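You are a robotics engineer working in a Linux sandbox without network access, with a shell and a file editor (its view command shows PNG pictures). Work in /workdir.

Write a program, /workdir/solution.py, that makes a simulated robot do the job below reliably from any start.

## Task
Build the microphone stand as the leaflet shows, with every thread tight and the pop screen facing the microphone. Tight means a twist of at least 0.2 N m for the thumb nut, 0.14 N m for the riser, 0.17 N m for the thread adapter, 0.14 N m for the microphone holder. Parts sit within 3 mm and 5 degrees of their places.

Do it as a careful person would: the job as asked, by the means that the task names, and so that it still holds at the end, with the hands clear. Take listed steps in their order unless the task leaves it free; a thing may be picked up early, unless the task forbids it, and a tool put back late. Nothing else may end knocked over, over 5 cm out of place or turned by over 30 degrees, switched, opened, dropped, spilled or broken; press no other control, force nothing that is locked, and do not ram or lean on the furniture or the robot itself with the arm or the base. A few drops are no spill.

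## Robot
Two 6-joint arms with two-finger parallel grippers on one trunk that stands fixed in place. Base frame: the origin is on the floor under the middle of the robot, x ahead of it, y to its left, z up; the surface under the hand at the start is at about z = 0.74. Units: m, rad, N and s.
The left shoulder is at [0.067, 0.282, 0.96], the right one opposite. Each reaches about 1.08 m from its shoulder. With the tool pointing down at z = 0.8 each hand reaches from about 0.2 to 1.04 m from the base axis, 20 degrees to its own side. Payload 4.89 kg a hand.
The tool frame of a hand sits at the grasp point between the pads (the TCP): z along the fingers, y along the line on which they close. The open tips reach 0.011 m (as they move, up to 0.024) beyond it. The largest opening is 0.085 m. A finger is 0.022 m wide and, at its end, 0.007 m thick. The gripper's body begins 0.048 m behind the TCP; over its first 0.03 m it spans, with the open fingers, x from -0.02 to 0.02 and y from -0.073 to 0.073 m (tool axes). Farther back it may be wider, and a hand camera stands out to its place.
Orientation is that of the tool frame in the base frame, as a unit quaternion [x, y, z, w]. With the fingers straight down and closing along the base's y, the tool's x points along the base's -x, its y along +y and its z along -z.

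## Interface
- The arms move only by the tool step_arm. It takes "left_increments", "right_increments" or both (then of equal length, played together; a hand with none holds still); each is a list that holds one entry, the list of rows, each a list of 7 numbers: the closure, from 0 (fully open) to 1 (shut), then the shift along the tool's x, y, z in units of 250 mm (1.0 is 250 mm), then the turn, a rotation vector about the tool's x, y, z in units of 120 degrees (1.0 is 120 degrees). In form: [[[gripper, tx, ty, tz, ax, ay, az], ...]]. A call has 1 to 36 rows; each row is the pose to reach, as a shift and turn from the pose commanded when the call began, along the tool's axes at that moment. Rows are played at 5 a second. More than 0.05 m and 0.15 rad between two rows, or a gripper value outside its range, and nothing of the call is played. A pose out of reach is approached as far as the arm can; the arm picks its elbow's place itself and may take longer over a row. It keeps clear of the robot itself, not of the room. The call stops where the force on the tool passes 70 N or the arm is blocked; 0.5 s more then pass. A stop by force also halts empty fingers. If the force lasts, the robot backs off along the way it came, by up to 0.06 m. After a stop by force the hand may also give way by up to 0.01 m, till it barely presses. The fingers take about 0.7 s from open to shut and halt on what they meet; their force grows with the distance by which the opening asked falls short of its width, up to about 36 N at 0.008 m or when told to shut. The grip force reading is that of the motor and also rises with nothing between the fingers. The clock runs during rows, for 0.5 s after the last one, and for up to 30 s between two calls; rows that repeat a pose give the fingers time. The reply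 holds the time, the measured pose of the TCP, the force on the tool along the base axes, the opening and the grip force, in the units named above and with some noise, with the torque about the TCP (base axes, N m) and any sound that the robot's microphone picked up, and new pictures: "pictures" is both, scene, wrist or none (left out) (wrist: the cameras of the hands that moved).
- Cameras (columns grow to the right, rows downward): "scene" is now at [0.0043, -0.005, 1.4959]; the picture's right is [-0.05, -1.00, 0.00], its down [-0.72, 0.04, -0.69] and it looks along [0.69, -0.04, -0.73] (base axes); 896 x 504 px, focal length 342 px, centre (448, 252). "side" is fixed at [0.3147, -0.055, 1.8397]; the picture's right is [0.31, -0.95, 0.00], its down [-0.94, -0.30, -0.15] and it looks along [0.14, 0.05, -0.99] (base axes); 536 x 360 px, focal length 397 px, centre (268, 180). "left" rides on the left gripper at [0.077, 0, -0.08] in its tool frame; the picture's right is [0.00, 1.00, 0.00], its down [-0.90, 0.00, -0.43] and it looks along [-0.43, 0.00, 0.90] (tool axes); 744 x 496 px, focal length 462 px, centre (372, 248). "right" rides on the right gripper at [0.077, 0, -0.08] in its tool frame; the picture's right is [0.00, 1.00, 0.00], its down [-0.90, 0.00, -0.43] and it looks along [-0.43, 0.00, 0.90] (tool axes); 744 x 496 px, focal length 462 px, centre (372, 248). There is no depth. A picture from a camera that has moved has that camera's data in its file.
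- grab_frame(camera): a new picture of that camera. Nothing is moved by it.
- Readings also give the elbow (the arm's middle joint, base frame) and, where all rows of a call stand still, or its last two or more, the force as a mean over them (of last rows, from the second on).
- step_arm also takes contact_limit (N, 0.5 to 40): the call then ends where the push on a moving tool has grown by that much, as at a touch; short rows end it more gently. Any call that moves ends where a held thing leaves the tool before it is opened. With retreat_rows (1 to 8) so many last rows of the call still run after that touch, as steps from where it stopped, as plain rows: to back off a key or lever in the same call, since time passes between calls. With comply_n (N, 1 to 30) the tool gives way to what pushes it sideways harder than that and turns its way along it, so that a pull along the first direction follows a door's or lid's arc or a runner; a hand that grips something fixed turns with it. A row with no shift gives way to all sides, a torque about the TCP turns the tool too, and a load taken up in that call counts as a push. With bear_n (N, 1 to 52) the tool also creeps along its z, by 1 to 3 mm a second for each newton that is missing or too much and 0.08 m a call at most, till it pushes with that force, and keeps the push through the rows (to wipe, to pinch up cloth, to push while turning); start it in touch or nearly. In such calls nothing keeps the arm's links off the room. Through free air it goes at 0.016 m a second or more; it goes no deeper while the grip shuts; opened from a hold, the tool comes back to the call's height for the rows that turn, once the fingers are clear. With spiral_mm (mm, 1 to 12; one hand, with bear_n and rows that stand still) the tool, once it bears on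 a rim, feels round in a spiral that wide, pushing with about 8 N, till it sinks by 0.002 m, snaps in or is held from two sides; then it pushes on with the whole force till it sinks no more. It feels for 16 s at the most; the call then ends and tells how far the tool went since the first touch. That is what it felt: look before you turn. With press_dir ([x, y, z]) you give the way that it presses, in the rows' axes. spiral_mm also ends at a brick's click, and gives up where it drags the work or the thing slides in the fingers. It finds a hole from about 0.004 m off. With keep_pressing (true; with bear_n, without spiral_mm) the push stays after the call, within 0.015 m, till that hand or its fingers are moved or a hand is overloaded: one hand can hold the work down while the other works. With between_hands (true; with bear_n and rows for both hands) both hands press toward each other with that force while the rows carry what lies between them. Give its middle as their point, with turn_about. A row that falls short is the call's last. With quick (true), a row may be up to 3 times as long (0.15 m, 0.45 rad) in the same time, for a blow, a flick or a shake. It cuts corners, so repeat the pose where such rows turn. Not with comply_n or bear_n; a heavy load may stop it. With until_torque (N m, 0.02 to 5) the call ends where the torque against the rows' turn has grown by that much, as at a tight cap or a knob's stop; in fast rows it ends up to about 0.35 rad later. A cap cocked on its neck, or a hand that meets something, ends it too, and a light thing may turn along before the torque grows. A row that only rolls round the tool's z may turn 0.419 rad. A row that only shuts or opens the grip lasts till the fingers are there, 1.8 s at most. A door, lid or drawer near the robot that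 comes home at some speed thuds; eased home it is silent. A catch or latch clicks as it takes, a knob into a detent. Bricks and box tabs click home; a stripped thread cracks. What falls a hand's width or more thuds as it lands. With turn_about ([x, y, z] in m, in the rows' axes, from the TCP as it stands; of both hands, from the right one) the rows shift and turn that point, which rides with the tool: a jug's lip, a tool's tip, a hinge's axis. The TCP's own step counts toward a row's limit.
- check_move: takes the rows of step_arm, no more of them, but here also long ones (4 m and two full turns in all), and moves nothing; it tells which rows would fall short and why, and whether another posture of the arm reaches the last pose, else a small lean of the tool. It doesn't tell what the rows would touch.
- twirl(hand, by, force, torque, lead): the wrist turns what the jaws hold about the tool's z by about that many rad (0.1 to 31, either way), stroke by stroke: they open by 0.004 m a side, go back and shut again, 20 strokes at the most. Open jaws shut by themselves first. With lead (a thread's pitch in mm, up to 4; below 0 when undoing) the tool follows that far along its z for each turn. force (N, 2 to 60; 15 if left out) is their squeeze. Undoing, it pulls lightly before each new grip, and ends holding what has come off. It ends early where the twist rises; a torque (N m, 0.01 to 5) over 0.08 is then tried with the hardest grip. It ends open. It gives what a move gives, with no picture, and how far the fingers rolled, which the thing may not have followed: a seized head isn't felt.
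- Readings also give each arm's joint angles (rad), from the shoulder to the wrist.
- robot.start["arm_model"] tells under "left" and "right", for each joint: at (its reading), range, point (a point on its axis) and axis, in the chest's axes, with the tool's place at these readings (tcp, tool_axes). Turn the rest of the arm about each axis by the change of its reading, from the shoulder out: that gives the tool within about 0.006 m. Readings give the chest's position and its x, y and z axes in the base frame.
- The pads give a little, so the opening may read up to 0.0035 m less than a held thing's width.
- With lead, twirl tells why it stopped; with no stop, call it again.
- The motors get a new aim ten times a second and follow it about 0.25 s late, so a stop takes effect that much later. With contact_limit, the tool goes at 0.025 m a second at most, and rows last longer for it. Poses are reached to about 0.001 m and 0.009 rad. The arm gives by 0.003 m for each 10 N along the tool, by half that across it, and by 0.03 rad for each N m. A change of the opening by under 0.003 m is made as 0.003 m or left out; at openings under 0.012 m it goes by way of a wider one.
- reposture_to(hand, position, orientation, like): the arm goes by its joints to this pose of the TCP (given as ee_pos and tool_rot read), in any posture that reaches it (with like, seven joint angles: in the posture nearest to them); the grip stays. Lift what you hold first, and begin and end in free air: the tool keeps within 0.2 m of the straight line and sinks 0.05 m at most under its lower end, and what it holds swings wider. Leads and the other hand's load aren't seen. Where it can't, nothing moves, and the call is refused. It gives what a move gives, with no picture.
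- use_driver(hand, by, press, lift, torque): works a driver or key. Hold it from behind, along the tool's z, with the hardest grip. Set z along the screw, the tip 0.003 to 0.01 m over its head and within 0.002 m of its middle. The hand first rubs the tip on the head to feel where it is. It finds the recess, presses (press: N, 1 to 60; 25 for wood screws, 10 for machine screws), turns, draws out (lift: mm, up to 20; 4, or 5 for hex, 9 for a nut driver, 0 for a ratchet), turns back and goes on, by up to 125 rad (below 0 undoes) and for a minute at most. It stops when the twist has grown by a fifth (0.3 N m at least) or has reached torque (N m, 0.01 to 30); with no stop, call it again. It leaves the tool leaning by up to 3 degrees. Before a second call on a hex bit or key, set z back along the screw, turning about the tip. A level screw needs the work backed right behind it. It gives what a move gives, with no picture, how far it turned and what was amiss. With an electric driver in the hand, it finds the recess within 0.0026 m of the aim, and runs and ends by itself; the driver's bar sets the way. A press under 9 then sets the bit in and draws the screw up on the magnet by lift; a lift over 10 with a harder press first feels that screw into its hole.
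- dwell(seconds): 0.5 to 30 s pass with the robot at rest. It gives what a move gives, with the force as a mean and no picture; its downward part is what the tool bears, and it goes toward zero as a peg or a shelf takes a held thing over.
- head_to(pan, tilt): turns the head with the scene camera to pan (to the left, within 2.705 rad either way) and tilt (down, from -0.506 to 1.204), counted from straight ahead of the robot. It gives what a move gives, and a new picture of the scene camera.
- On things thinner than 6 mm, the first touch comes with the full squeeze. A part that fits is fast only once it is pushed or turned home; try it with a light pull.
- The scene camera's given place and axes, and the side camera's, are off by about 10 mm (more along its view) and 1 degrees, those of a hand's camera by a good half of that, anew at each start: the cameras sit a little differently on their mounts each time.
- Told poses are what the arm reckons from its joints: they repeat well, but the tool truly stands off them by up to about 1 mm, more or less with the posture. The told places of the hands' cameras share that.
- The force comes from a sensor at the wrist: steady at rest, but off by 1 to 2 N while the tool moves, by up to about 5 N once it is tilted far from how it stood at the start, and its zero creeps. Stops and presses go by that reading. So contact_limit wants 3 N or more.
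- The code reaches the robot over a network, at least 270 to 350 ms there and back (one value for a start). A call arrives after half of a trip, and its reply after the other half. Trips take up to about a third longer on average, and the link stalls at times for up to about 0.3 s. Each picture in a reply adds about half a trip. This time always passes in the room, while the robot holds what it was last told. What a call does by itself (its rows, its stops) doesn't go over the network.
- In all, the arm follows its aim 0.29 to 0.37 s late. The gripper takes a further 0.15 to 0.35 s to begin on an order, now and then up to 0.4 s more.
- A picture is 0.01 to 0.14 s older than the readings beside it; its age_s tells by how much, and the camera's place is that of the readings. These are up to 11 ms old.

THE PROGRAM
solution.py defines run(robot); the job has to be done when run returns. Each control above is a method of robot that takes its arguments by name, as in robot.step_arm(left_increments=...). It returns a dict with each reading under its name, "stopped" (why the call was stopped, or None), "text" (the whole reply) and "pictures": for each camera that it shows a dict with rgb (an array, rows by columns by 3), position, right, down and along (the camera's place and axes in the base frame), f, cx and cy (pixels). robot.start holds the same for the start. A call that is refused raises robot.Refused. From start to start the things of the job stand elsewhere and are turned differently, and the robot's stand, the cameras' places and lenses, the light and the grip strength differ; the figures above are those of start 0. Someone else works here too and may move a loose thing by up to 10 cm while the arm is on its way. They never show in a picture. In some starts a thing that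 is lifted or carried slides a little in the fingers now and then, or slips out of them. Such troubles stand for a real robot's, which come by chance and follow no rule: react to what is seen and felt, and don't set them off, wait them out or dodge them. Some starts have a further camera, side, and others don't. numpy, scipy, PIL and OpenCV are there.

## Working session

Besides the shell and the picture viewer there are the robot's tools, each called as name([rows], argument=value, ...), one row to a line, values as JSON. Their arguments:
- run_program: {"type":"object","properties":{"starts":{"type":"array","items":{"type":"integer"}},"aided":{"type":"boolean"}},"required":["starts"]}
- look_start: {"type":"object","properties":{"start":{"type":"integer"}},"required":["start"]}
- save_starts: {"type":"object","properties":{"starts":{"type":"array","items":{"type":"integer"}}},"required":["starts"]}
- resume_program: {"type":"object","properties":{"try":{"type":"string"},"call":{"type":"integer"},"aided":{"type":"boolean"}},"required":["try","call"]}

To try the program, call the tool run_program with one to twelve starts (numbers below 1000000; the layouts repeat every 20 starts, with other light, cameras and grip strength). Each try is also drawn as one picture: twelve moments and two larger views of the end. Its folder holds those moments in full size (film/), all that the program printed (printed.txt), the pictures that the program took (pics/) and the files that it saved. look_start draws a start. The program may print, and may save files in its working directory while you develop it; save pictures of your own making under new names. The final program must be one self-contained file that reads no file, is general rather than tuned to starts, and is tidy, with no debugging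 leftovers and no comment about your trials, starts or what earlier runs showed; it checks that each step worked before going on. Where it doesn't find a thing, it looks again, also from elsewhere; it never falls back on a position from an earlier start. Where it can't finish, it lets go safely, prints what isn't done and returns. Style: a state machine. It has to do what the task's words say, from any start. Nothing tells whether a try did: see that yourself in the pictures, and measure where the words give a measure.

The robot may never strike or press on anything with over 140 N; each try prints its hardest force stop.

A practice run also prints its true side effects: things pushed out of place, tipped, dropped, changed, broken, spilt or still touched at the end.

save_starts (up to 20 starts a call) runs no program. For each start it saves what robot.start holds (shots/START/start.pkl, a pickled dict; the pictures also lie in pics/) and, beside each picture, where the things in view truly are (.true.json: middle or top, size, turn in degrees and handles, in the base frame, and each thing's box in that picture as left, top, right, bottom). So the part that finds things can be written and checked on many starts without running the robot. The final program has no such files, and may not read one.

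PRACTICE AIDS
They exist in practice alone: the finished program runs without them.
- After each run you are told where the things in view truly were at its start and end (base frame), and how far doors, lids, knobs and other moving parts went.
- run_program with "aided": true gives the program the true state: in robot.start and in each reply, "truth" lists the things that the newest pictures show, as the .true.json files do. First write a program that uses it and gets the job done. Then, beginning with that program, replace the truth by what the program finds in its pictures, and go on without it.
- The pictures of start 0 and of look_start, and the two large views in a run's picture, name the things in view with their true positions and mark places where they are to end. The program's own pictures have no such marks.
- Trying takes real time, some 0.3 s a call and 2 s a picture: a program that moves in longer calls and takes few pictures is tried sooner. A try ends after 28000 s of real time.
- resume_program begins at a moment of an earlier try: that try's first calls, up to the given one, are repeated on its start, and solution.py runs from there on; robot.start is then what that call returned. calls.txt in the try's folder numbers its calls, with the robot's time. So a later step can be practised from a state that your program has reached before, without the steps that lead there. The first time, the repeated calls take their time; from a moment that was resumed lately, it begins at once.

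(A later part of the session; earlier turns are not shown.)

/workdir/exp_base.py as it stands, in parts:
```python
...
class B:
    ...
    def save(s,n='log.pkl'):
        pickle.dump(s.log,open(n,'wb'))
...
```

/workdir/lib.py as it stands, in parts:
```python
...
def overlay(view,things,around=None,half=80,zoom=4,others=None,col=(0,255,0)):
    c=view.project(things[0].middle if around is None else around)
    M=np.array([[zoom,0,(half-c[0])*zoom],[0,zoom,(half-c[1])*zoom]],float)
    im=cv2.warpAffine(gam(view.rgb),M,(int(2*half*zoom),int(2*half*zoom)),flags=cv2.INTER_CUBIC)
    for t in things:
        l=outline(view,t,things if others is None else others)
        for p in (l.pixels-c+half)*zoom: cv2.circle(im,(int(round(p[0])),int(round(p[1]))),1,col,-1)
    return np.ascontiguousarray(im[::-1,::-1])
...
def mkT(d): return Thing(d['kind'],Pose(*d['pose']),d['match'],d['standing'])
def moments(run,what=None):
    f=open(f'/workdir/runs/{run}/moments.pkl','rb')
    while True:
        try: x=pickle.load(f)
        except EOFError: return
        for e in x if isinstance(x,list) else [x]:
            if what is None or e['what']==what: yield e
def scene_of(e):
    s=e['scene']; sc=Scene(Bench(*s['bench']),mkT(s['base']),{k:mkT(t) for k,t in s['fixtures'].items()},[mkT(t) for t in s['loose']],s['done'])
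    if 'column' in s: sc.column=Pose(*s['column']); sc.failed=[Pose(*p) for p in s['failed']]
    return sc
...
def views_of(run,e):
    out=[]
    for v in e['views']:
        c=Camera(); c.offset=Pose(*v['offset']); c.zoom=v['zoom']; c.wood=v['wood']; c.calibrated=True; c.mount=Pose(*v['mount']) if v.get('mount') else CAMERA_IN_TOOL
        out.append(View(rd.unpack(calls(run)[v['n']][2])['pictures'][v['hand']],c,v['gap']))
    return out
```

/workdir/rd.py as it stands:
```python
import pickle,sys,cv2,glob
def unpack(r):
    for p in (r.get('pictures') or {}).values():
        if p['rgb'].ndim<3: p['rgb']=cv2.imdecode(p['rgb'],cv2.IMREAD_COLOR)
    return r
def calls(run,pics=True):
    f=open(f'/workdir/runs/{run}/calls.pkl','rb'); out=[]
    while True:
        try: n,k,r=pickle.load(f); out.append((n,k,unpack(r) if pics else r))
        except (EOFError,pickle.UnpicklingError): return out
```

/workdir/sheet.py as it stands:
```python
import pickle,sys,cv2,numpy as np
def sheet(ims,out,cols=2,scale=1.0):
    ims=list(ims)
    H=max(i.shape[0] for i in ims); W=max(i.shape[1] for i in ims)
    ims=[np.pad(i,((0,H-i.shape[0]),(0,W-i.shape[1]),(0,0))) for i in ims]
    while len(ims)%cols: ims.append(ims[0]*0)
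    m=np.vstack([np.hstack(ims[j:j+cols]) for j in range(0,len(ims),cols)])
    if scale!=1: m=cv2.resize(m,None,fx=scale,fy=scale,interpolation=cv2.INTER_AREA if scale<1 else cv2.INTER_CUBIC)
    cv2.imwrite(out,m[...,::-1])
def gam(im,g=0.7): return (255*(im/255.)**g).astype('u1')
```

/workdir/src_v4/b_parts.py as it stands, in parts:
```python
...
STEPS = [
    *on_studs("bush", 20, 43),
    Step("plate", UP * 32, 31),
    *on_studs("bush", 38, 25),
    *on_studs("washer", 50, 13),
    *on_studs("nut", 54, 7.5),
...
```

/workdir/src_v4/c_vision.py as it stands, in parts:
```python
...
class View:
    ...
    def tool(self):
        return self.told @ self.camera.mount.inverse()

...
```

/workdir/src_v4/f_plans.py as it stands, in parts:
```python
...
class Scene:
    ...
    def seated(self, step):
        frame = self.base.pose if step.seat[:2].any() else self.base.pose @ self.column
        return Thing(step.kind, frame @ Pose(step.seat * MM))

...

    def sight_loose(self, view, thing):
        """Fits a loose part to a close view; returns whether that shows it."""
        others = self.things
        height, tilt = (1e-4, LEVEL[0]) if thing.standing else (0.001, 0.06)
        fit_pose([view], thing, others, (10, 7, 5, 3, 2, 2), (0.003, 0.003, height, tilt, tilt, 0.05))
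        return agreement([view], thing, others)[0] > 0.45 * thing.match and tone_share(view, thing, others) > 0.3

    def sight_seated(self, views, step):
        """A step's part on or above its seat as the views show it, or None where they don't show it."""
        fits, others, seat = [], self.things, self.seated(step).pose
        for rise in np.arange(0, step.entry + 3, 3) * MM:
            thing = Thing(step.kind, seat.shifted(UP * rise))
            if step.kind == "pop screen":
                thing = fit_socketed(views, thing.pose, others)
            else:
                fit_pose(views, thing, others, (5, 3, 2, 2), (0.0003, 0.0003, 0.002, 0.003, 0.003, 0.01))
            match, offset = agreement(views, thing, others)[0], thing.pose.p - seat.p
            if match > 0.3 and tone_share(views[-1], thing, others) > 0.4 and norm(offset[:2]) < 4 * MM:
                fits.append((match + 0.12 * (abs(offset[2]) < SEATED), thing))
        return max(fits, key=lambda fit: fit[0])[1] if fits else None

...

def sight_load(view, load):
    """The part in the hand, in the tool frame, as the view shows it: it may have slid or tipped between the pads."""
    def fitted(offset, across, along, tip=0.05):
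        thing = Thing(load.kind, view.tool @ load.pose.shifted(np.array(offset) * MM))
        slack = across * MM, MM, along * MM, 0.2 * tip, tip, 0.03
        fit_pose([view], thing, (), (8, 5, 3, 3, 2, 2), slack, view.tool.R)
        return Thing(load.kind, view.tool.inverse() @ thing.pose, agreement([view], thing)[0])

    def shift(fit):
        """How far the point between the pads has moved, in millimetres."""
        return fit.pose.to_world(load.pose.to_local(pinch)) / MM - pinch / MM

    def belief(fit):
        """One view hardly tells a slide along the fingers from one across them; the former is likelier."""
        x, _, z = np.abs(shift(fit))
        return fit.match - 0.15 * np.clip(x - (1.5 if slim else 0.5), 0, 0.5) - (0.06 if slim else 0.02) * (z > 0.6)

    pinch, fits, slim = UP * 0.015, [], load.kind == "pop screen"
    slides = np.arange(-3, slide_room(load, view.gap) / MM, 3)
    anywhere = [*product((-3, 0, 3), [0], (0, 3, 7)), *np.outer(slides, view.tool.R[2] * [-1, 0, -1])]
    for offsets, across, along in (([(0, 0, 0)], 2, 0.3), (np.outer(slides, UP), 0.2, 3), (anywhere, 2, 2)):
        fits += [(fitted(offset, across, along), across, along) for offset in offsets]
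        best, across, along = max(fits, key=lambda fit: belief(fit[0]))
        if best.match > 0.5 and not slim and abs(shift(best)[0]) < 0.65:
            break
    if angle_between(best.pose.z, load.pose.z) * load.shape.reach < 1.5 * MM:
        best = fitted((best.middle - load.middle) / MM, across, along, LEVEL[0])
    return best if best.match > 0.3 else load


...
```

```bash
cd /workdir && cat src/d_parts.py src/c_vision.py
```

```text
# ------------------------------------------------------------------------------------------------
# Finding the loose parts
# ------------------------------------------------------------------------------------------------

TONES = ("red", "blue", "brass", "grey")
TRAYS = ("washer tray", "collar tray")
SUPPORTS = np.array([0, TRAY_HEIGHT, POST_HEIGHT, BASE_HEIGHT])
SLEEVE_HEIGHT = 77 * MM
SURVEY_RANGE = 0.25


def attitudes(kind):
    """Orientations spread over the ways in which a part may stand, lean or lie."""
    if kind == "plate":
        return [turn(UP * yaw) @ turn(EX * flip) for yaw in np.arange(0, 120, 8) * DEG for flip in (0, np.pi)]
    found = []
    for tilt in np.arange(0, 91 if PARTS[kind].reversible else 181, 30) * DEG:
        count = min(1 + int(np.sin(tilt) * 2 * np.pi * SHAPES[kind].reach / (7 * MM)), 30)
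        found += [turn(level(2 * np.pi * k / count) * tilt) for k in range(count)]
    return found


class Evidence:
    """What a view says for and against a part of each tone, pixel by pixel, at half its size."""

    SCALE = 0.5

    def __init__(self, view, bench, known):
        self.view = view
        self.size = rows, columns = tuple(int(length * self.SCALE) for length in view.blind.shape)
        pixels = np.stack(np.meshgrid(np.arange(columns), np.arange(rows)), -1) / self.SCALE
        shown = view.shows(pixels, 1) & bench.holds(view.on_level(pixels, bench.height), 8 * MM)
        tones = {name: cv2.pyrDown(view.tones[name].astype(np.float32))[:rows, :columns] for name in TONES + ("floor",)}
        self.gains = {name: (tones[name] - 1.5 * tones["floor"]) * shown for name in TONES}
        self.open = {name: shown.copy() for name in TONES}
        for thing in known:
            if thing.kind == "base":
                self.explain(thing, ("grey",))
                self.explain(Thing("socket", thing.pose), ("brass",))
            elif thing.kind == "leaflet":
                self.explain(thing, TONES, 3)
            elif thing.kind in PARTS:
                self.explain(thing, (PARTS[thing.kind].tone,))

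    def cover(self, thing):
        return thing.silhouette(self.view, self.size, scale=self.SCALE)

    def explain(self, thing, tones, margin=1):
        """Takes away what a thing of these tones accounts for or hides."""
        covered = cv2.dilate(self.cover(thing), np.ones((2 * margin + 1,) * 2, np.uint8)) > 0
        for name in TONES:
            self.open[name] &= ~covered if name in tones else ~covered | (self.gains[name] > 0.6)
            self.gains[name] *= self.open[name]

    def votes(self, tone, points):
        pixels = self.view.project(points)
        shown = self.view.shows(pixels, 1) & View.read(self.open[tone], pixels * self.SCALE)
        return View.read(self.view.tones[tone], pixels) * shown, shown

    def gain(self, thing, offsets):
        """The area that the thing would explain, less what speaks against it, at each of the offsets."""
        view, middle = self.view, thing.middle
        depth = view.pose.to_local(middle)[2]
        centre = view.project(middle) * self.SCALE
        if depth < 2 * thing.shape.reach or (np.abs(centre - view.centre * self.SCALE) > view.centre * 0.7).any():
            return np.zeros(len(offsets))
        pixel = depth / (view.focal * self.SCALE)
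        shifts = view.project(middle + offsets) * self.SCALE - centre
        half, margin = int(1.35 * thing.shape.reach / pixel) + 2, int(np.abs(shifts).max()) + 1
        centre = np.round(centre)
        template = thing.silhouette(view, (2 * half + 1,) * 2, centre - half, self.SCALE).astype(np.float32)
        window = cv2.warpAffine(self.gains[PARTS[thing.kind].tone], np.c_[np.eye(2), half + margin - centre],
                                (2 * (half + margin) + 1,) * 2, flags=cv2.INTER_NEAREST)
        return View.read(cv2.matchTemplate(window, template, cv2.TM_CCORR), shifts + margin) * pixel ** 2

    def fill(self, thing):
        """How many of the thing's open pixels may be a part's, and how many there are."""
        tone = PARTS[thing.kind].tone
        covered = (self.cover(thing) > 0) & self.open[tone]
        return np.array([(self.gains[tone][covered] > -0.25).sum(), covered.sum()])


def slide(evidence, thing, offsets):
    """The thing at the offset where it explains most, and how much that is."""
    gains = sum(each.gain(thing, offsets) for each in evidence)
    return Thing(thing.kind, thing.pose.shifted(offsets[gains.argmax()])), gains.max()


def cube(half, step, heights):
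    return (grid(np.zeros(3), half, half, step)[:, :, None] + np.outer(heights, UP)).reshape(-1, 3)


def settle(views, guess, known, bench):
    """Fits of a guess to the edges: standing on a support, lying level, and with its tilt free."""
    def fitted(pose, spans, shift, tilt):
        thing = fit_pose(views, Thing(guess.kind, pose), known, spans, (0.004, 0.004, shift, tilt, tilt, 0.2))
        thing.match = agreement(views, thing, known)[0]
        return thing

    kept = fitted(guess.pose, (6, 4, 3, 3, 2), 0.004, LEVEL[0])
    free = fitted(kept.pose, (7, 5, 4, 3, 3, 2, 2), 0.004, 0.3)
    fits = [kept] if abs(guess.pose.z[2]) < 0.01 else []
    for support in bench.height + SUPPORTS if abs(guess.pose.z[2]) > 0.99 else ():
        rise = support - kept.skin[:, 2].min()
        if abs(rise) < 7 * MM:
            thing = fitted(kept.pose.shifted(UP * rise), (4, 3, 2, 2), 0.3 * MM, LEVEL[0])
            thing.pose, thing.standing = thing.pose.shifted(UP * (support - thing.skin[:, 2].min())), True
            fits.append(fit_pose(views, thing, known, (3, 2), (0.003, 0.003, 1e-5, *LEVEL, 0.1)))
    return fits + [free]


def stands_like(thing, other):
    """Whether a freely tilted fit can't be told from a standing one."""
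    return (other.standing and not thing.standing and thing.kind == other.kind
            and norm(thing.middle - other.middle) < 3 * MM
            and angle_between(thing.pose.z, other.pose.z) * thing.shape.reach < 2.2 * MM)


def merit(thing, known, bench):
    """How believable a fit is: parts mostly stand flat, seldom upside down, and neither float nor sink in."""
    def meets(lift, solids):
        points = thing.skin + UP * lift
        inside = [solid.inside((other.pose @ solid.frame).to_local(points))
                  for other in known for solid in other.shape.solids[:solids]
                  if norm(other.middle - thing.middle) < other.shape.reach + thing.shape.reach]
        return np.any([points[:, 2] < bench.height, *inside], 0).sum()

    sunk = sum(meets(depth * MM, 1) > 2 for depth in (2.5, 3.5, 5, 7))
    floating = meets(-3 * MM, None) == 0
    flipped = thing.pose.tilt > 130 * DEG and not PARTS[thing.kind].reversible
    return thing.match + 0.05 * thing.standing - 0.07 * flipped - 0.1 * sunk - 0.06 * floating


def guess_at(evidence, kinds, spot):
    """For each kind and way of lying, the pose that explains most around a spot, and how much that is."""
    guesses = {}
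    for kind in kinds:
        shape = SHAPES[kind]
        offsets = cube(9 * MM + 0.6 * shape.reach, 1.5 * MM + shape.reach / 50, np.arange(0, 31, 3) * MM)
        for rotation in attitudes(kind):
            origin = np.r_[(spot - rotation @ shape.middle)[:2], spot[2] - (shape.skin @ rotation[2]).min()]
            guess = slide(evidence, Thing(kind, Pose(origin, rotation)), offsets)
            x, y, z = rotation[:, 2]
            group = kind, round(z, 2), abs(z) < 0.01 and (x > 0, y > 0)
            guesses[group] = max(guess, guesses.get(group, guess), key=lambda each: each[1])
    return list(guesses.values())


def identify(evidence, kinds, spot, known, bench):
    """The part that best explains a spot of colour, or None."""
    guesses = guess_at(evidence, kinds, spot)
    most = max(gain for _, gain in guesses)
    fits = []
    for guess, gain in sorted(guesses, key=lambda each: each[0].pose.tilt):
        if gain > 0.65 * most > 0:
            for thing in settle([each.view for each in evidence], guess, known, bench):
                filled, area = sum(each.fill(thing) for each in evidence)
                if filled > 0.7 * area and area > 60 and thing.match > 0.4:
                    fits.append((thing, merit(thing, known, bench), slide(evidence, thing, np.zeros((1, 3)))[1]))
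        if any(thing.standing and score > 0.83 and gain > 0.8 * most for thing, score, gain in fits):
            break
    fits = [fit for fit in fits if not any(stands_like(fit[0], other) for other, _, _ in fits)]
    most = max([most] + [gain for _, _, gain in fits])
    return max(fits, key=lambda fit: fit[1] + 0.4 * fit[2] / most)[0] if fits else None


def floor_around(centre, bench, known):
    """A grid of places on the bench and the base, and which of them the leaflet leaves free."""
    floor = grid(np.r_[centre[:2], bench.height], SURVEY_RANGE, SURVEY_RANGE, 3 * MM)
    free = bench.holds(floor)
    for thing in known:
        x, y, _ = np.moveaxis(thing.pose.to_local(floor), -1, 0)
        if thing.kind == "base":
            floor[..., 2] += BASE_HEIGHT * (np.hypot(x, y) < 70 * MM)
        elif thing.kind == "leaflet":
            free &= (x < 0) | (np.abs(y) > 0.225)
    return floor, free


def tone_strength(evidence, tone, points):
    """How well the views agree that the points have this tone and belong to nothing known."""
    votes, shown = np.sum([each.votes(tone, points) for each in evidence], 0)
    return votes / np.maximum(shown, min(len(evidence), 2))


def find_parts(views, kinds, bench, known, centre):
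    """The small parts of these kinds around the centre that the views show besides the known things."""
    evidence = [Evidence(view, bench, known) for view in views]
    floor, free = floor_around(centre, bench, known)
    points = floor[:, :, None] + np.outer(np.arange(3, 40, 5) * MM, UP)
    found = []
    for tone in TONES:
        candidates = [kind for kind in kinds if PARTS[kind].tone == tone and kind != "pop screen"]
        untried = free.copy()
        for _ in range(16 * bool(candidates)):
            strength = cv2.GaussianBlur(tone_strength(evidence, tone, points), (0, 0), 2).max(-1) * untried
            if strength.max() < 0.4:
                break
            spot = floor[np.unravel_index(strength.argmax(), strength.shape)]
            thing = identify(evidence, candidates, spot, known + found, bench)
            untried &= norm(floor - spot) > 12 * MM
            if thing:
                thing.turn_up()
                found.append(thing)
                for each in evidence:
                    each.explain(thing, (tone,))
    return found


def stem_scores(views, sleeve, directions):
    """For each direction, how well the views show the pop screen's thin stem and its disc along it."""
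    heights = np.r_[6:160:6, 176:225:11] * MM
    points = sleeve + directions[:, None] * (heights - SLEEVE_HEIGHT)[:, None]
    total, count = 0.0, 0
    for view in views:
        aside = unit(np.cross(points - view.pose.p, directions[:, None])) * 12 * MM
        pixels = [view.project(points + aside * side) for side in (0, -1, 1)]
        on, left, right = [view.read(view.tones["any"], each) for each in pixels]
        shown = view.shows(pixels[0])
        total += (np.where(heights < 0.165, on - (left + right) / 2, on) * shown).sum(1)
        count += shown.sum(1)
    return total / np.maximum(count, 0.5 * len(views) * len(heights))


def find_pop_screen(views, bench, known, centre):
    """The pop screen, however it lies or leans around the centre, or None. It is traced from its sleeve."""
    evidence = [Evidence(view, bench, known) for view in views]
    floor, free = floor_around(centre, bench, known)
    points = floor[:, :, None] + np.outer(np.arange(6, 90, 4) * MM, UP)
    strength = tone_strength(evidence, "grey", points) ** 2
    strength = (cv2.GaussianBlur(strength, (0, 0), 1.7) - cv2.GaussianBlur(strength, (0, 0), 6)) * free[..., None]
    directions = np.array([level(yaw) * np.sin(tilt) + UP * np.cos(tilt) for tilt in np.arange(0, 112, 2) * DEG
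                           for yaw in np.linspace(0, 2 * np.pi, 1 + int(180 * np.sin(tilt)), endpoint=False)])
    stems = []
    while len(stems) < 16 and strength.max() > 0.15:
        sleeve = points[np.unravel_index(strength.argmax(), strength.shape)]
        strength *= norm(points - sleeve) > 8 * MM
        scores = stem_scores(views, sleeve, directions)
        stems.append((scores.max(), sleeve, directions[scores.argmax()]))
    fits = []
    for _, sleeve, direction in sorted(stems, key=lambda stem: -stem[0])[:3]:
        poses = [Pose(sleeve - direction * (SLEEVE_HEIGHT + along * MM), swing(UP, direction)) for along in (-7, 7)]
        if direction[2] > 0.6:
            poses.append(Pose([*sleeve[:2], bench.height + TRAY_HEIGHT]))
        for pose, roll in product(poses, np.arange(0, 180, 22.5) * DEG):
            thing = Thing("pop screen", pose @ Pose(R=turn(UP * roll)))
            fit_pose(views, thing, known, (10, 8, 6, 4, 3, 2), (0.01,) * 3 + (0.3,) * 3)
            thing.match = agreement(views, thing, known)[0]
            fits.append(thing)
    return max((thing for thing in fits if thing.match > 0.45), key=lambda thing: thing.match, default=None)

# ------------------------------------------------------------------------------------------------
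# Pictures and the fitting of shapes to them
# ------------------------------------------------------------------------------------------------

def ramp(value, low, high):
    return np.clip((value - low) / (high - low), 0, 1)


def chroma(rgb):
    """The logarithms of red over green and of blue over green."""
    logs = np.log(rgb + 6.0)
    return logs[..., ::2] - logs[..., 1:2]


class Camera:
    """How a hand camera truly sits and sees, relative to what it tells."""

    def __init__(self):
        self.mount = CAMERA_IN_TOOL  # its told place on the tool
        self.offset, self.zoom = Pose(), 1.0
        self.wood = None
        self.calibrated = False

    def find_mount(self, views, positions):
        """Finds how far along its view the camera is told to sit, from the tool's positions read with the views."""
        rows = np.concatenate([np.c_[np.eye(3), view.told.z] for view in views])
        misses = np.ravel([view.tool.p for view in views]) - np.ravel(positions)
        self.mount = self.mount @ Pose(UP * np.linalg.lstsq(rows, misses, rcond=None)[0][3])

    def balance(self, rgb):
        """Notes how the camera shows the bench's wood, from a picture that is mostly bench."""
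        pixels = cv2.blur(rgb, (5, 5))[::4, ::4].reshape(-1, 3).astype(np.float32)
        tints = chroma(pixels)
        warm = tints[:, 0] - tints[:, 1] > 0.5
        self.wood = np.median(pixels[warm & (pixels[:, 1] >= np.percentile(pixels[warm, 1], 30))], 0)


class View:
    """One picture of a hand camera, with the hand itself masked out."""

    def __init__(self, picture, camera, gap):
        axes = np.array([picture["right"], picture["down"], picture["along"]]).T
        self.told = Pose(picture["position"], Rotation.from_matrix(axes).as_matrix())
        self.camera, self.gap = camera, gap
        self.told_focal = picture["f"]
        self.centre = np.array([picture["cx"], picture["cy"]]) - 0.5
        self.rgb = picture["rgb"]
        self.smooth = cv2.GaussianBlur(np.sqrt(self.rgb.astype(np.float32)) * 16, (0, 0), 0.7)
        self.mask_hand()

    def mask_hand(self):
        self.blind = np.zeros(self.rgb.shape[:2], np.uint8)
        for corners in box_corners(gripper_boxes(self.gap)[:8]):
            fill(self.blind, self.project(self.tool.to_world(corners)), convex=True)
        margin = 5 if self.camera.calibrated else 71
        self.blind = cv2.dilate(self.blind, np.ones((margin, margin), np.uint8))

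    @property
    def tool(self):
        return self.told @ self.camera.mount.inverse()

    @property
    def pose(self):
        return self.told @ self.camera.offset

    @property
    def focal(self):
        return self.told_focal * self.camera.zoom

    @cached_property
    def tones(self):
        """For each pixel, how much it looks like each material, from 0 to 1."""
        rgb = cv2.GaussianBlur(self.rgb.astype(np.float32), (0, 0), 0.9)
        red, blue = np.moveaxis(chroma(rgb) - chroma(self.camera.wood), -1, 0)
        light = rgb[..., 0] / self.camera.wood[0]
        glare = ramp(light, 1.0, 1.15) * ramp(-red, 0.06, 0.11) * ramp(-blue, -0.15, -0.05)
        dark = ramp(-light, -0.38, -0.27)
        tones = {"red": ramp(red, 0.28, 0.48), "blue": ramp(blue - red, 0.9, 1.2),
                 "brass": np.maximum(ramp(-blue, 0.15, 0.28), glare)}
        tones["grey"] = np.maximum(ramp(blue - red, 0.08, 0.22), 0.35 * dark) * (1 - np.maximum(tones["blue"], glare))
        tones["any"] = np.max([dark, *tones.values()], 0)
        tones["floor"] = ramp(light, 0.36, 0.6) * (1 - tones["any"])
        tones["tray"] = ramp(red, 0.02, 0.08) * (1 - tones["any"])
        tones["bench"] = ramp(light, 0.55, 0.7) * (1 - tones["any"])
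        return tones

    def project(self, points):
        local = self.pose.to_local(points)
        return local[..., :2] / np.maximum(local[..., 2:], MM) * self.focal + self.centre

    def rays(self, pixels):
        flat = (np.asarray(pixels) - self.centre) / self.focal
        return unit(np.concatenate([flat, np.ones_like(flat[..., :1])], -1)) @ self.pose.R.T

    def on_level(self, pixels, height):
        rays, eye = self.rays(pixels), self.pose.p
        return eye + rays * (height - eye[2]) / np.minimum(rays[..., 2:], -1e-3)

    def shows(self, pixels, border=4):
        rows, columns = self.blind.shape
        inside = (pixels >= border).all(-1) & (pixels < [columns - border, rows - border]).all(-1)
        return inside & (self.read(self.blind, pixels) == 0)

    @staticmethod
    def read(image, pixels):
        column = np.clip(np.round(pixels[..., 0]), 0, image.shape[1] - 1).astype(int)
        row = np.clip(np.round(pixels[..., 1]), 0, image.shape[0] - 1).astype(int)
        return image[row, column]


@dataclass(eq=False)
class Thing:
    """A shape at a pose."""

    kind: str
    pose: Pose
    match: float = 0.0  # the share of its edges that the pictures showed
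    standing: bool = False  # whether it rests flat on a level support

    @property
    def shape(self):
        return SHAPES[self.kind]

    @property
    def middle(self):
        return self.pose.to_world(self.shape.middle)

    @property
    def skin(self):
        return self.pose.to_world(self.shape.skin)

    def turn_up(self):
        """Counts the upper end as the top, where a part's ends are alike."""
        if PARTS[self.kind].reversible and self.pose.z[2] < 0:
            self.pose = self.pose.turned(turn(self.pose.R[:, 0] * np.pi), self.middle)

    def silhouette(self, view, size, corner=(0, 0), scale=1.0):
        """The pixels that the thing covers, in a window of the scaled picture."""
        image = np.zeros(size, np.uint8)
        for solid in self.shape.solids:
            solid.paint(image, lambda points: view.project(self.pose.to_world(points)) * scale - corner)
        return image


@dataclass
class Outline:
    """The edge points of a thing that one view should show."""

    points: np.ndarray
    pixels: np.ndarray
    normals: np.ndarray
    weights: np.ndarray


def outline(view, thing, others=()):
    eye = view.pose.p
    points, tangents, weights = thing.shape.edges(thing.pose.to_local(eye))
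    points, tangents = thing.pose.to_world(points), tangents @ thing.pose.R.T
    pixels = view.project(points)
    along = view.project(points + tangents * MM) - pixels
    keep = np.flatnonzero(view.shows(pixels) & (view.pose.to_local(points)[:, 2] > 0.03))
    for body in [thing] + [other for other in others if other is not thing]:
        keep = keep[~body.shape.hides(body.pose.to_local(points[keep]), body.pose.to_local(eye))]
    full = view.focal * MM / norm(points[keep] - eye)
    weights = weights[keep] * np.minimum(norm(along[keep]) / full, 1)
    along = unit(along[keep])
    return Outline(points[keep], pixels[keep], np.c_[along[:, 1], -along[:, 0]], weights)


def find_edges(view, line, span):
    """Signed distance to the likeliest edge across each outline point, and how clear that edge is."""
    steps = np.arange(-span - 1.5, span + 1.51, 0.5)
    across = line.pixels[:, None] + line.normals[:, None] * steps[:, None]
    tangents = line.normals[:, None, ::-1] * [-1, 1]
    bands = [cv2.remap(view.smooth, (across + tangents * k).astype(np.float32), None, cv2.INTER_LINEAR,
                       borderMode=cv2.BORDER_REPLICATE) for k in (-1.5, 0, 1.5)]
    colours = np.mean(bands, 0)
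    slope = colours[:, 2:] - colours[:, :-2]
    hue = slope - slope.mean(-1, keepdims=True)
    strength = np.sqrt((slope ** 2).mean(-1) + 3 * (hue ** 2).mean(-1))
    before, middle, after = strength[:, :-2], strength[:, 1:-1], strength[:, 2:]
    score = np.sqrt(middle) * (middle >= before) * (middle > after) * np.exp(-0.7 * (steps[2:-2] / span) ** 2)
    rows, best = np.arange(len(score)), score.argmax(1)
    a, b, c = before[rows, best], middle[rows, best], after[rows, best]
    offset = steps[2:-2][best] + 0.25 * np.clip((a - c) / np.minimum(a - 2 * b + c, -1e-6), -1, 1)
    return offset, np.clip((b - 2.5) / 6, 0, 1) * (score[rows, best] > 0)


def edge_equations(view, thing, others, span):
    """Edge points with their pixel gradients, misfits and robust weights."""
    line = outline(view, thing, others)
    if not len(line.points):
        return np.zeros((0, 3)), np.zeros((0, 3)), np.zeros(0), np.zeros(0)
    offset, clarity = find_edges(view, line, span)
    camera = view.pose
    local = camera.to_local(line.points)
    depthwise = -np.einsum("ij,ij->i", line.normals, local[:, :2]) / local[:, 2]
    gradient = (np.c_[line.normals, depthwise] * view.focal / local[:, 2:]) @ camera.R.T
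    weight = line.weights * clarity / (1 + (offset / (0.3 * span)) ** 2)
    return line.points, gradient, offset, weight


def agreement(views, thing, others=(), tolerance=1.0):
    """Share of the thing's expected edges that the pictures show, and how many were expected."""
    hits = total = 0.0
    for view in views:
        line = outline(view, thing, others)
        if len(line.points):
            offset, clarity = find_edges(view, line, 2.0)
            hits += (line.weights * clarity * np.exp(-0.5 * (offset / tolerance) ** 2)).sum()
            total += line.weights.sum()
    return hits / max(total, 1e-9), total


def tone_share(view, thing, others=()):
    """Share of a part's unhidden surface that the picture shows in its tone."""
    points = thing.skin[view.shows(view.project(thing.skin))]
    for other in others:
        if other is not thing:
            points = points[~other.shape.hides(other.pose.to_local(points), other.pose.to_local(view.pose.p))]
    return (view.read(view.tones[PARTS[thing.kind].tone], view.project(points)) > 0.3).sum() / max(len(points), 1)


def fit_pose(views, thing, others=(), spans=(8, 5, 3, 3, 2, 2), slack=(0.02,) * 3 + (0.5,) * 3, axes=np.eye(3)):
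    """Moves the thing onto the edges of the pictures.

    slack says how far it may be expected to be from where it is: three shifts of its middle and three
    turns, along the given axes.
    """
    stiffness = np.diag(3.0 / np.array(slack) ** 2)
    moved = np.zeros(6)
    for span in spans:
        normal, right = stiffness.copy(), -stiffness @ moved
        middle = thing.middle
        for view in views:
            points, gradient, offset, weight = edge_equations(view, thing, others, span)
            rows = np.c_[gradient @ axes, np.cross(points - middle, gradient) @ axes]
            normal += rows.T @ (rows * weight[:, None])
            right += rows.T @ (offset * weight)
        step = np.linalg.solve(normal, right)
        moved += step
        thing.pose = thing.pose.turned(turn(axes @ step[3:]), middle).shifted(axes @ step[:3])
    return thing
```

```bash
cd /workdir && grep -n "collar\|col:" runs/018_start52/log.txt | cut -c1-220 | head -50; ls runs/018_start52; cat runs/018_start52/printed.txt | head -30
```

```text
6:   survey 0.57,-0.28 3 new ris:90@0.613,-0.268/81 col:S0@0.477,-0.280/76 ada:S0@0.612,-0.317/80 hol:S0@0.493,-0.217/88 mic:S0@0.537,-0.336/68 win:S0@0.613,-0.382/86 pop:0@0.657,-0.251/83 | gone  | missing {'bush': 6, '
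247:#246 t1539 PICK r 14:collar 
248:   plan col:S0@0.477,-0.280/76 cost 0.0 lean 0 roll -0.5 open 39 tip -1.5 
252:#252 t1556 MOUNT r 14:collar 
257:#256 t1567 VERIFY r 14:collar 
264:#259 t1578 PICK r 14:collar try 2
265:   plan col:S0@0.561,-0.033/60 cost 0.0 lean 0 roll 0.0 open 39 tip -1.5 
269:#263 t1593 MOUNT r 14:collar try 2
274:#267 t1602 VERIFY r 14:collar try 2
281:#270 t1612 PICK r 14:collar try 3
282:   plan col:S0@0.561,-0.033/60 cost 0.0 lean 0 roll 0.0 open 39 tip -1.5 
286:!! #274 TROUBLE in pick: the collar has slipped out of the fingers
287:#274 t1627 RECOVER r 14:collar try 4
288:#275 t1628 VERIFY r 14:collar try 4
297:!! #280 TROUBLE in verify: the collar isn't on its place
298:#280 t1648 RECOVER r 14:collar try 5
299:#281 t1653 SEARCH r 14:collar try 5
301:   survey 0.56,-0.03 3 new col:S0@0.593,-0.019/87 | gone  | missing {}
302:!! #286 TROUBLE in choose: there is no clear way to grip a collar
303:#286 t1668 RECOVER r 14:collar try 6
304:#287 t1702 SEARCH r 14:collar try 6
307:!! #290 TROUBLE in choose: there is no clear way to grip a collar
308:#290 t1718 RECOVER r 14:collar try 7
309:#291 t1750 SEARCH r 14:collar try 7
312:!! #295 TROUBLE in choose: there is no clear way to grip a collar
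313:#295 t1769 RECOVER r 14:collar try 8
314:#296 t1801 SEARCH r 14:collar try 8
317:!! #299 TROUBLE in choose: there is no clear way to grip a collar
318:#299 t1816 RECOVER r 14:collar try 9
319:#300 t1850 SEARCH r 14:collar try 9
322:!! #304 TROUBLE in choose: there is no clear way to grip a collar
323:#304 t1869 RECOVER r 14:collar try 10
324:#305 t1902 SEARCH r 14:collar try 10
327:!! #308 TROUBLE in choose: there is no clear way to grip a collar
328:#308 t1918 RECOVER r 14:collar try 11
329:#309 t1951 SEARCH r 14:collar try 11
332:!! #313 TROUBLE in choose: there is no clear way to grip a collar
333:#313 t1970 RECOVER r 14:collar try 12
334:#314 t2004 SEARCH r 14:collar try 12
337:!! #317 TROUBLE in choose: there is no clear way to grip a collar
338:#317 t2019 RECOVER r 14:collar try 13
339:#318 t2052 SEARCH r 14:collar try 13
342:!! #322 TROUBLE in choose: there is no clear way to grip a collar
343:#322 t2071 FINISH r 14:collar try 14
calls.pkl
calls.txt
film
film.png
log.txt
moments.pkl
pics
printed.txt
solution.py
times.txt
mount: forced drop of the nut
pick: the collar has slipped out of the fingers
verify: the collar isn't on its place
choose: there is no clear way to grip a collar
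choose: there is no clear way to grip a collar
choose: there is no clear way to grip a collar
choose: there is no clear way to grip a collar
choose: there is no clear way to grip a collar
choose: there is no clear way to grip a collar
choose: there is no clear way to grip a collar
choose: there is no clear way to grip a collar
choose: there is no clear way to grip a collar
not mounted: collar, adapter, holder, microphone, windscreen, pop screen
```

```bash
cd /workdir && sed -n 228,302p runs/018_start52/log.txt | cut -c1-220; ls runs/018_start52/pics | sed -n 60,140p | tr '\n' ' '
```

```text
   survey 0.79,-0.35 3 new  | gone  | missing {}
#229 t1383 PICK r 13:riser try 3
   plan ris:S0@0.795,-0.349/90 cost 0.0 lean 0 roll 0.0 open 32 tip 14.0 
   loose True [ 0.   0.1 -0. ] 0.0 m 0.85 of 0.9 tone 0.75
   grip 14.6 22.0 27.0 [ 0.4 -0.7  0.6] [ 0.5 -0.5  0.7]
   feel False [ 0.1 -0.6  0.3] [ 1.   0.4 -0.9] gap 22
#235 t1404 MOUNT r 13:riser try 3
   base True  [-0.9 -0.8 -0. ] 0.03 m 0.91
   load [-0.5  0.   0.1] tilt [-0. -0. -0.] m 0.73  at [ 0.1  0.  38.9] 
   feel False [ 0.1  0.1 -0.6] [ 0.8  0.3 -0.6] gap 22
   feel True [0.3 0.3 5. ] [0.3 0.1 1. ] gap 22
   screw [-1.  -1.1 -0.7] [-2.2 -3.9  0. ] [-0.18, 0.14, 0.0] 
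   held True 0.0 [-1.46, -3.4, -4.37]
#242 t1427 TIGHTEN r 13:riser try 3
   twirl (15.708, False) [-1.   0.5 -2.9] gap 32 fingers rolled: 15.708 | strokes: 6
   twirl (6.301, True) [ 0.5  0.3 -0.1] gap 32 fingers rolled: 6.301 | strokes: 5 | stopped: the twist at the wrist rose to the torque asked for
#245 t1536 VERIFY r 13:riser try 3
   base True  [-0.3 -0.1 -0.2] -0.09 m 0.92
   seated [ 0.  -0.1  0.7] m 0.74 tone 1.0 col [0.2 0.1]
#246 t1539 PICK r 14:collar 
   plan col:S0@0.477,-0.280/76 cost 0.0 lean 0 roll -0.5 open 39 tip -1.5 
   loose True [ 0.5 -0.1 -0. ] 0.0 m 0.78 of 0.76 tone 0.79
   grip 22.0 30.0 34.4 [0.2 0.2 0.2] [0.2 0.3 0.3]
   feel False [-0.3  0.3 -0. ] [ 0.7 -0.8 -1.1] gap 30
#252 t1556 MOUNT r 14:collar 
   base True  [0.3 0.1 0.1] -0.02 m 0.91
   load [ 0.2 -0.   0.1] tilt [-0.  0.  0.] m 0.9  at [ 0.6 -0.  22.5] 
   feel False [0.9 0.2 0.4] [ 0.4  0.1 -0.1] gap 30
   feel True [1.  1.  5.4] [ 2.3  1.8 -1.1] gap 29
#256 t1567 VERIFY r 14:collar 
   base True  [-0.2 -0.1 -0. ] -0.07 m 0.89
   seated [ 0.1 -0.1  8.9] m 0.36 tone 0.53 col [ 0.2 -0. ]
   base True  [ 0.2  0.3 -0.1] 0.01 m 0.91
   seated [ 0.1 -0.1  8.7] m 0.35 tone 0.56 col [0.2 0.1]
   base True  [-0.  -0.3  0.1] 0.05 m 0.91
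   seated [0.1 0.  8.8] m 0.37 tone 0.71 col [0.3 0. ]
#259 t1578 PICK r 14:collar try 2
   plan col:S0@0.561,-0.033/60 cost 0.0 lean 0 roll 0.0 open 39 tip -1.5 
   loose True [-0.5 -0.7  0. ] 0.0 m 0.39 of 0.6 tone 0.53
   grip 22.0 29.6 30.8 [ 0.   0.6 -0.2] [ 0.  -1.  -0.3]
   feel False [ 0.   0.1 -0.2] [ 0.2 -0.5 -0.7] gap 30
#263 t1593 MOUNT r 14:collar try 2
   base True  [ 0.   0.  -0.1] -0.05 m 0.87
   load [0. 0. 0.] tilt [0. 0. 0.] m 0.0 SAME at [ 0.4  0.  22.1] 
   feel False [ 0.4 -0.8 -0.4] [0.5 0.3 0.5] gap 30
   feel True [-0.2  0.1  6.1] [ 0.3 -0.2  0.7] gap 29
#267 t1602 VERIFY r 14:collar try 2
   base True  [-0.  -0.1 -0.1] 0.02 m 0.89
   seated None m 0.1 tone 0.57 col [0.2 0.1]
   base True  [-0.   0.1 -0.1] 0.01 m 0.91
   seated [-0.   0.1 10.7] m 0.32 tone 0.54 col [0.2 0.1]
   base True  [-0.2 -0.   0.4] -0.02 m 0.91
   seated [0.1 0.1 8.9] m 0.37 tone 0.7 col [0.3 0. ]
#270 t1612 PICK r 14:collar try 3
   plan col:S0@0.561,-0.033/60 cost 0.0 lean 0 roll 0.0 open 39 tip -1.5 
   loose True [-0.7 -0.7 -0. ] 0.0 m 0.36 of 0.6 tone 0.56
   grip 22.0 28.9 27.1 [ 0.2  0.7 -0.6] [ 0.4 -0.1 -0.7]
   note #274 stopped in row 9 (right hand): the held thing left the tool; the commanded pose is now the measured one
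!! #274 TROUBLE in pick: the collar has slipped out of the fingers
#274 t1627 RECOVER r 14:collar try 4
#275 t1628 VERIFY r 14:collar try 4
   base True  [ 0.2 -0.2 -0.2] -0.03 m 0.91
   seated None m 0.16 tone 0.02 col [0.2 0.1]
   base True  [-0.   0.2 -0. ] 0.02 m 0.91
   seated None m 0.18 tone 0.08 col [0.2 0.1]
   base True  [-0.2  0.1  0.1] 0.01 m 0.91
   seated None m 0.16 tone 0.0 col [0.2 0. ]
   base True  [ 0.3 -0.2 -0. ] -0.01 m 0.92
   seated None m 0.16 tone 0.0 col [0.1 0.1]
!! #280 TROUBLE in verify: the collar isn't on its place
#280 t1648 RECOVER r 14:collar try 5
#281 t1653 SEARCH r 14:collar try 5
   base True  [-0.1  0.   0.6] 0.04 m 0.89
   survey 0.56,-0.03 3 new col:S0@0.593,-0.019/87 | gone  | missing {}
!! #286 TROUBLE in choose: there is no clear way to grip a collar
071_left.png 075_left.json 075_left.png 079_left.json 079_left.png 083_left.json 083_left.png 088_left.json 088_left.png 092_left.json 092_left.png 096_left.json 096_left.png 101_left.json 101_left.png 102_left.json 102_left.png 107_left.json 107_left.png 112_left.json 112_left.png 113_left.json 113_left.png 117_left.json 117_left.png 122_left.json 122_left.png 126_left.json 126_left.png 130_left.json 130_left.png 135_left.json 135_left.png 136_left.json 136_left.png 140_left.json 140_left.png 145_left.json 145_left.png 146_left.json 146_left.png 152_left.json 152_left.png 156_left.json 156_left.png 161_left.json 161_left.png 174_left.json 174_left.png 175_left.json 175_left.png 176_left.json 176_left.png 180_left.json 180_left.png 184_left.json 184_left.png 198_left.json 198_left.png 202_left.json 202_left.png 206_left.json 206_left.png 219_left.json 219_left.png 222_left.json 222_left.png 227_left.json 227_left.png 240_left.json 240_left.png 244_right.json 244_right.png 249_right.json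 249_right.png 256_right.json 256_right.png 257_right.json 257_right.png 258_right.json 258_right.png 
```

```bash
cd /workdir && cat > t30.py <<'E'
from lib import *
run=sys.argv[1]; lo,hi=int(sys.argv[2]),int(sys.argv[3])
ims=[]
for e in moments(run):
    if lo<=e['n']<=hi and e['what'] in('sight_seated','sight_loose','sight_load'):
        sc=scene_of(e); v=views_of(run,e)[-1]
        st=STEPS[sc.done]; t=sc.seated(st)
        if e['what']=='sight_load': t=mkT(e['thing']); t.pose=v.tool@t.pose
        if e['what']=='sight_loose': t=mkT(e['thing'])
        im=overlay(v,[t],half=int(sys.argv[4]) if len(sys.argv)>4 else 80,zoom=2.5 if len(sys.argv)<=4 else 200/int(sys.argv[4]),others=sc.stand)
        cv2.putText(im,f"{e['n']} {e['what']}",(4,14),0,.5,(255,255,0),1); ims.append(im)
while len(ims)%4: ims.append(ims[0]*0)
from PIL import Image
Image.fromarray(np.concatenate([np.concatenate(ims[i:i+4],1) for i in range(0,len(ims),4)])).save('v.png')
E
OMP_NUM_THREADS=1 python3 t30.py 018_start52 246 276
```

```text
(no output)
```

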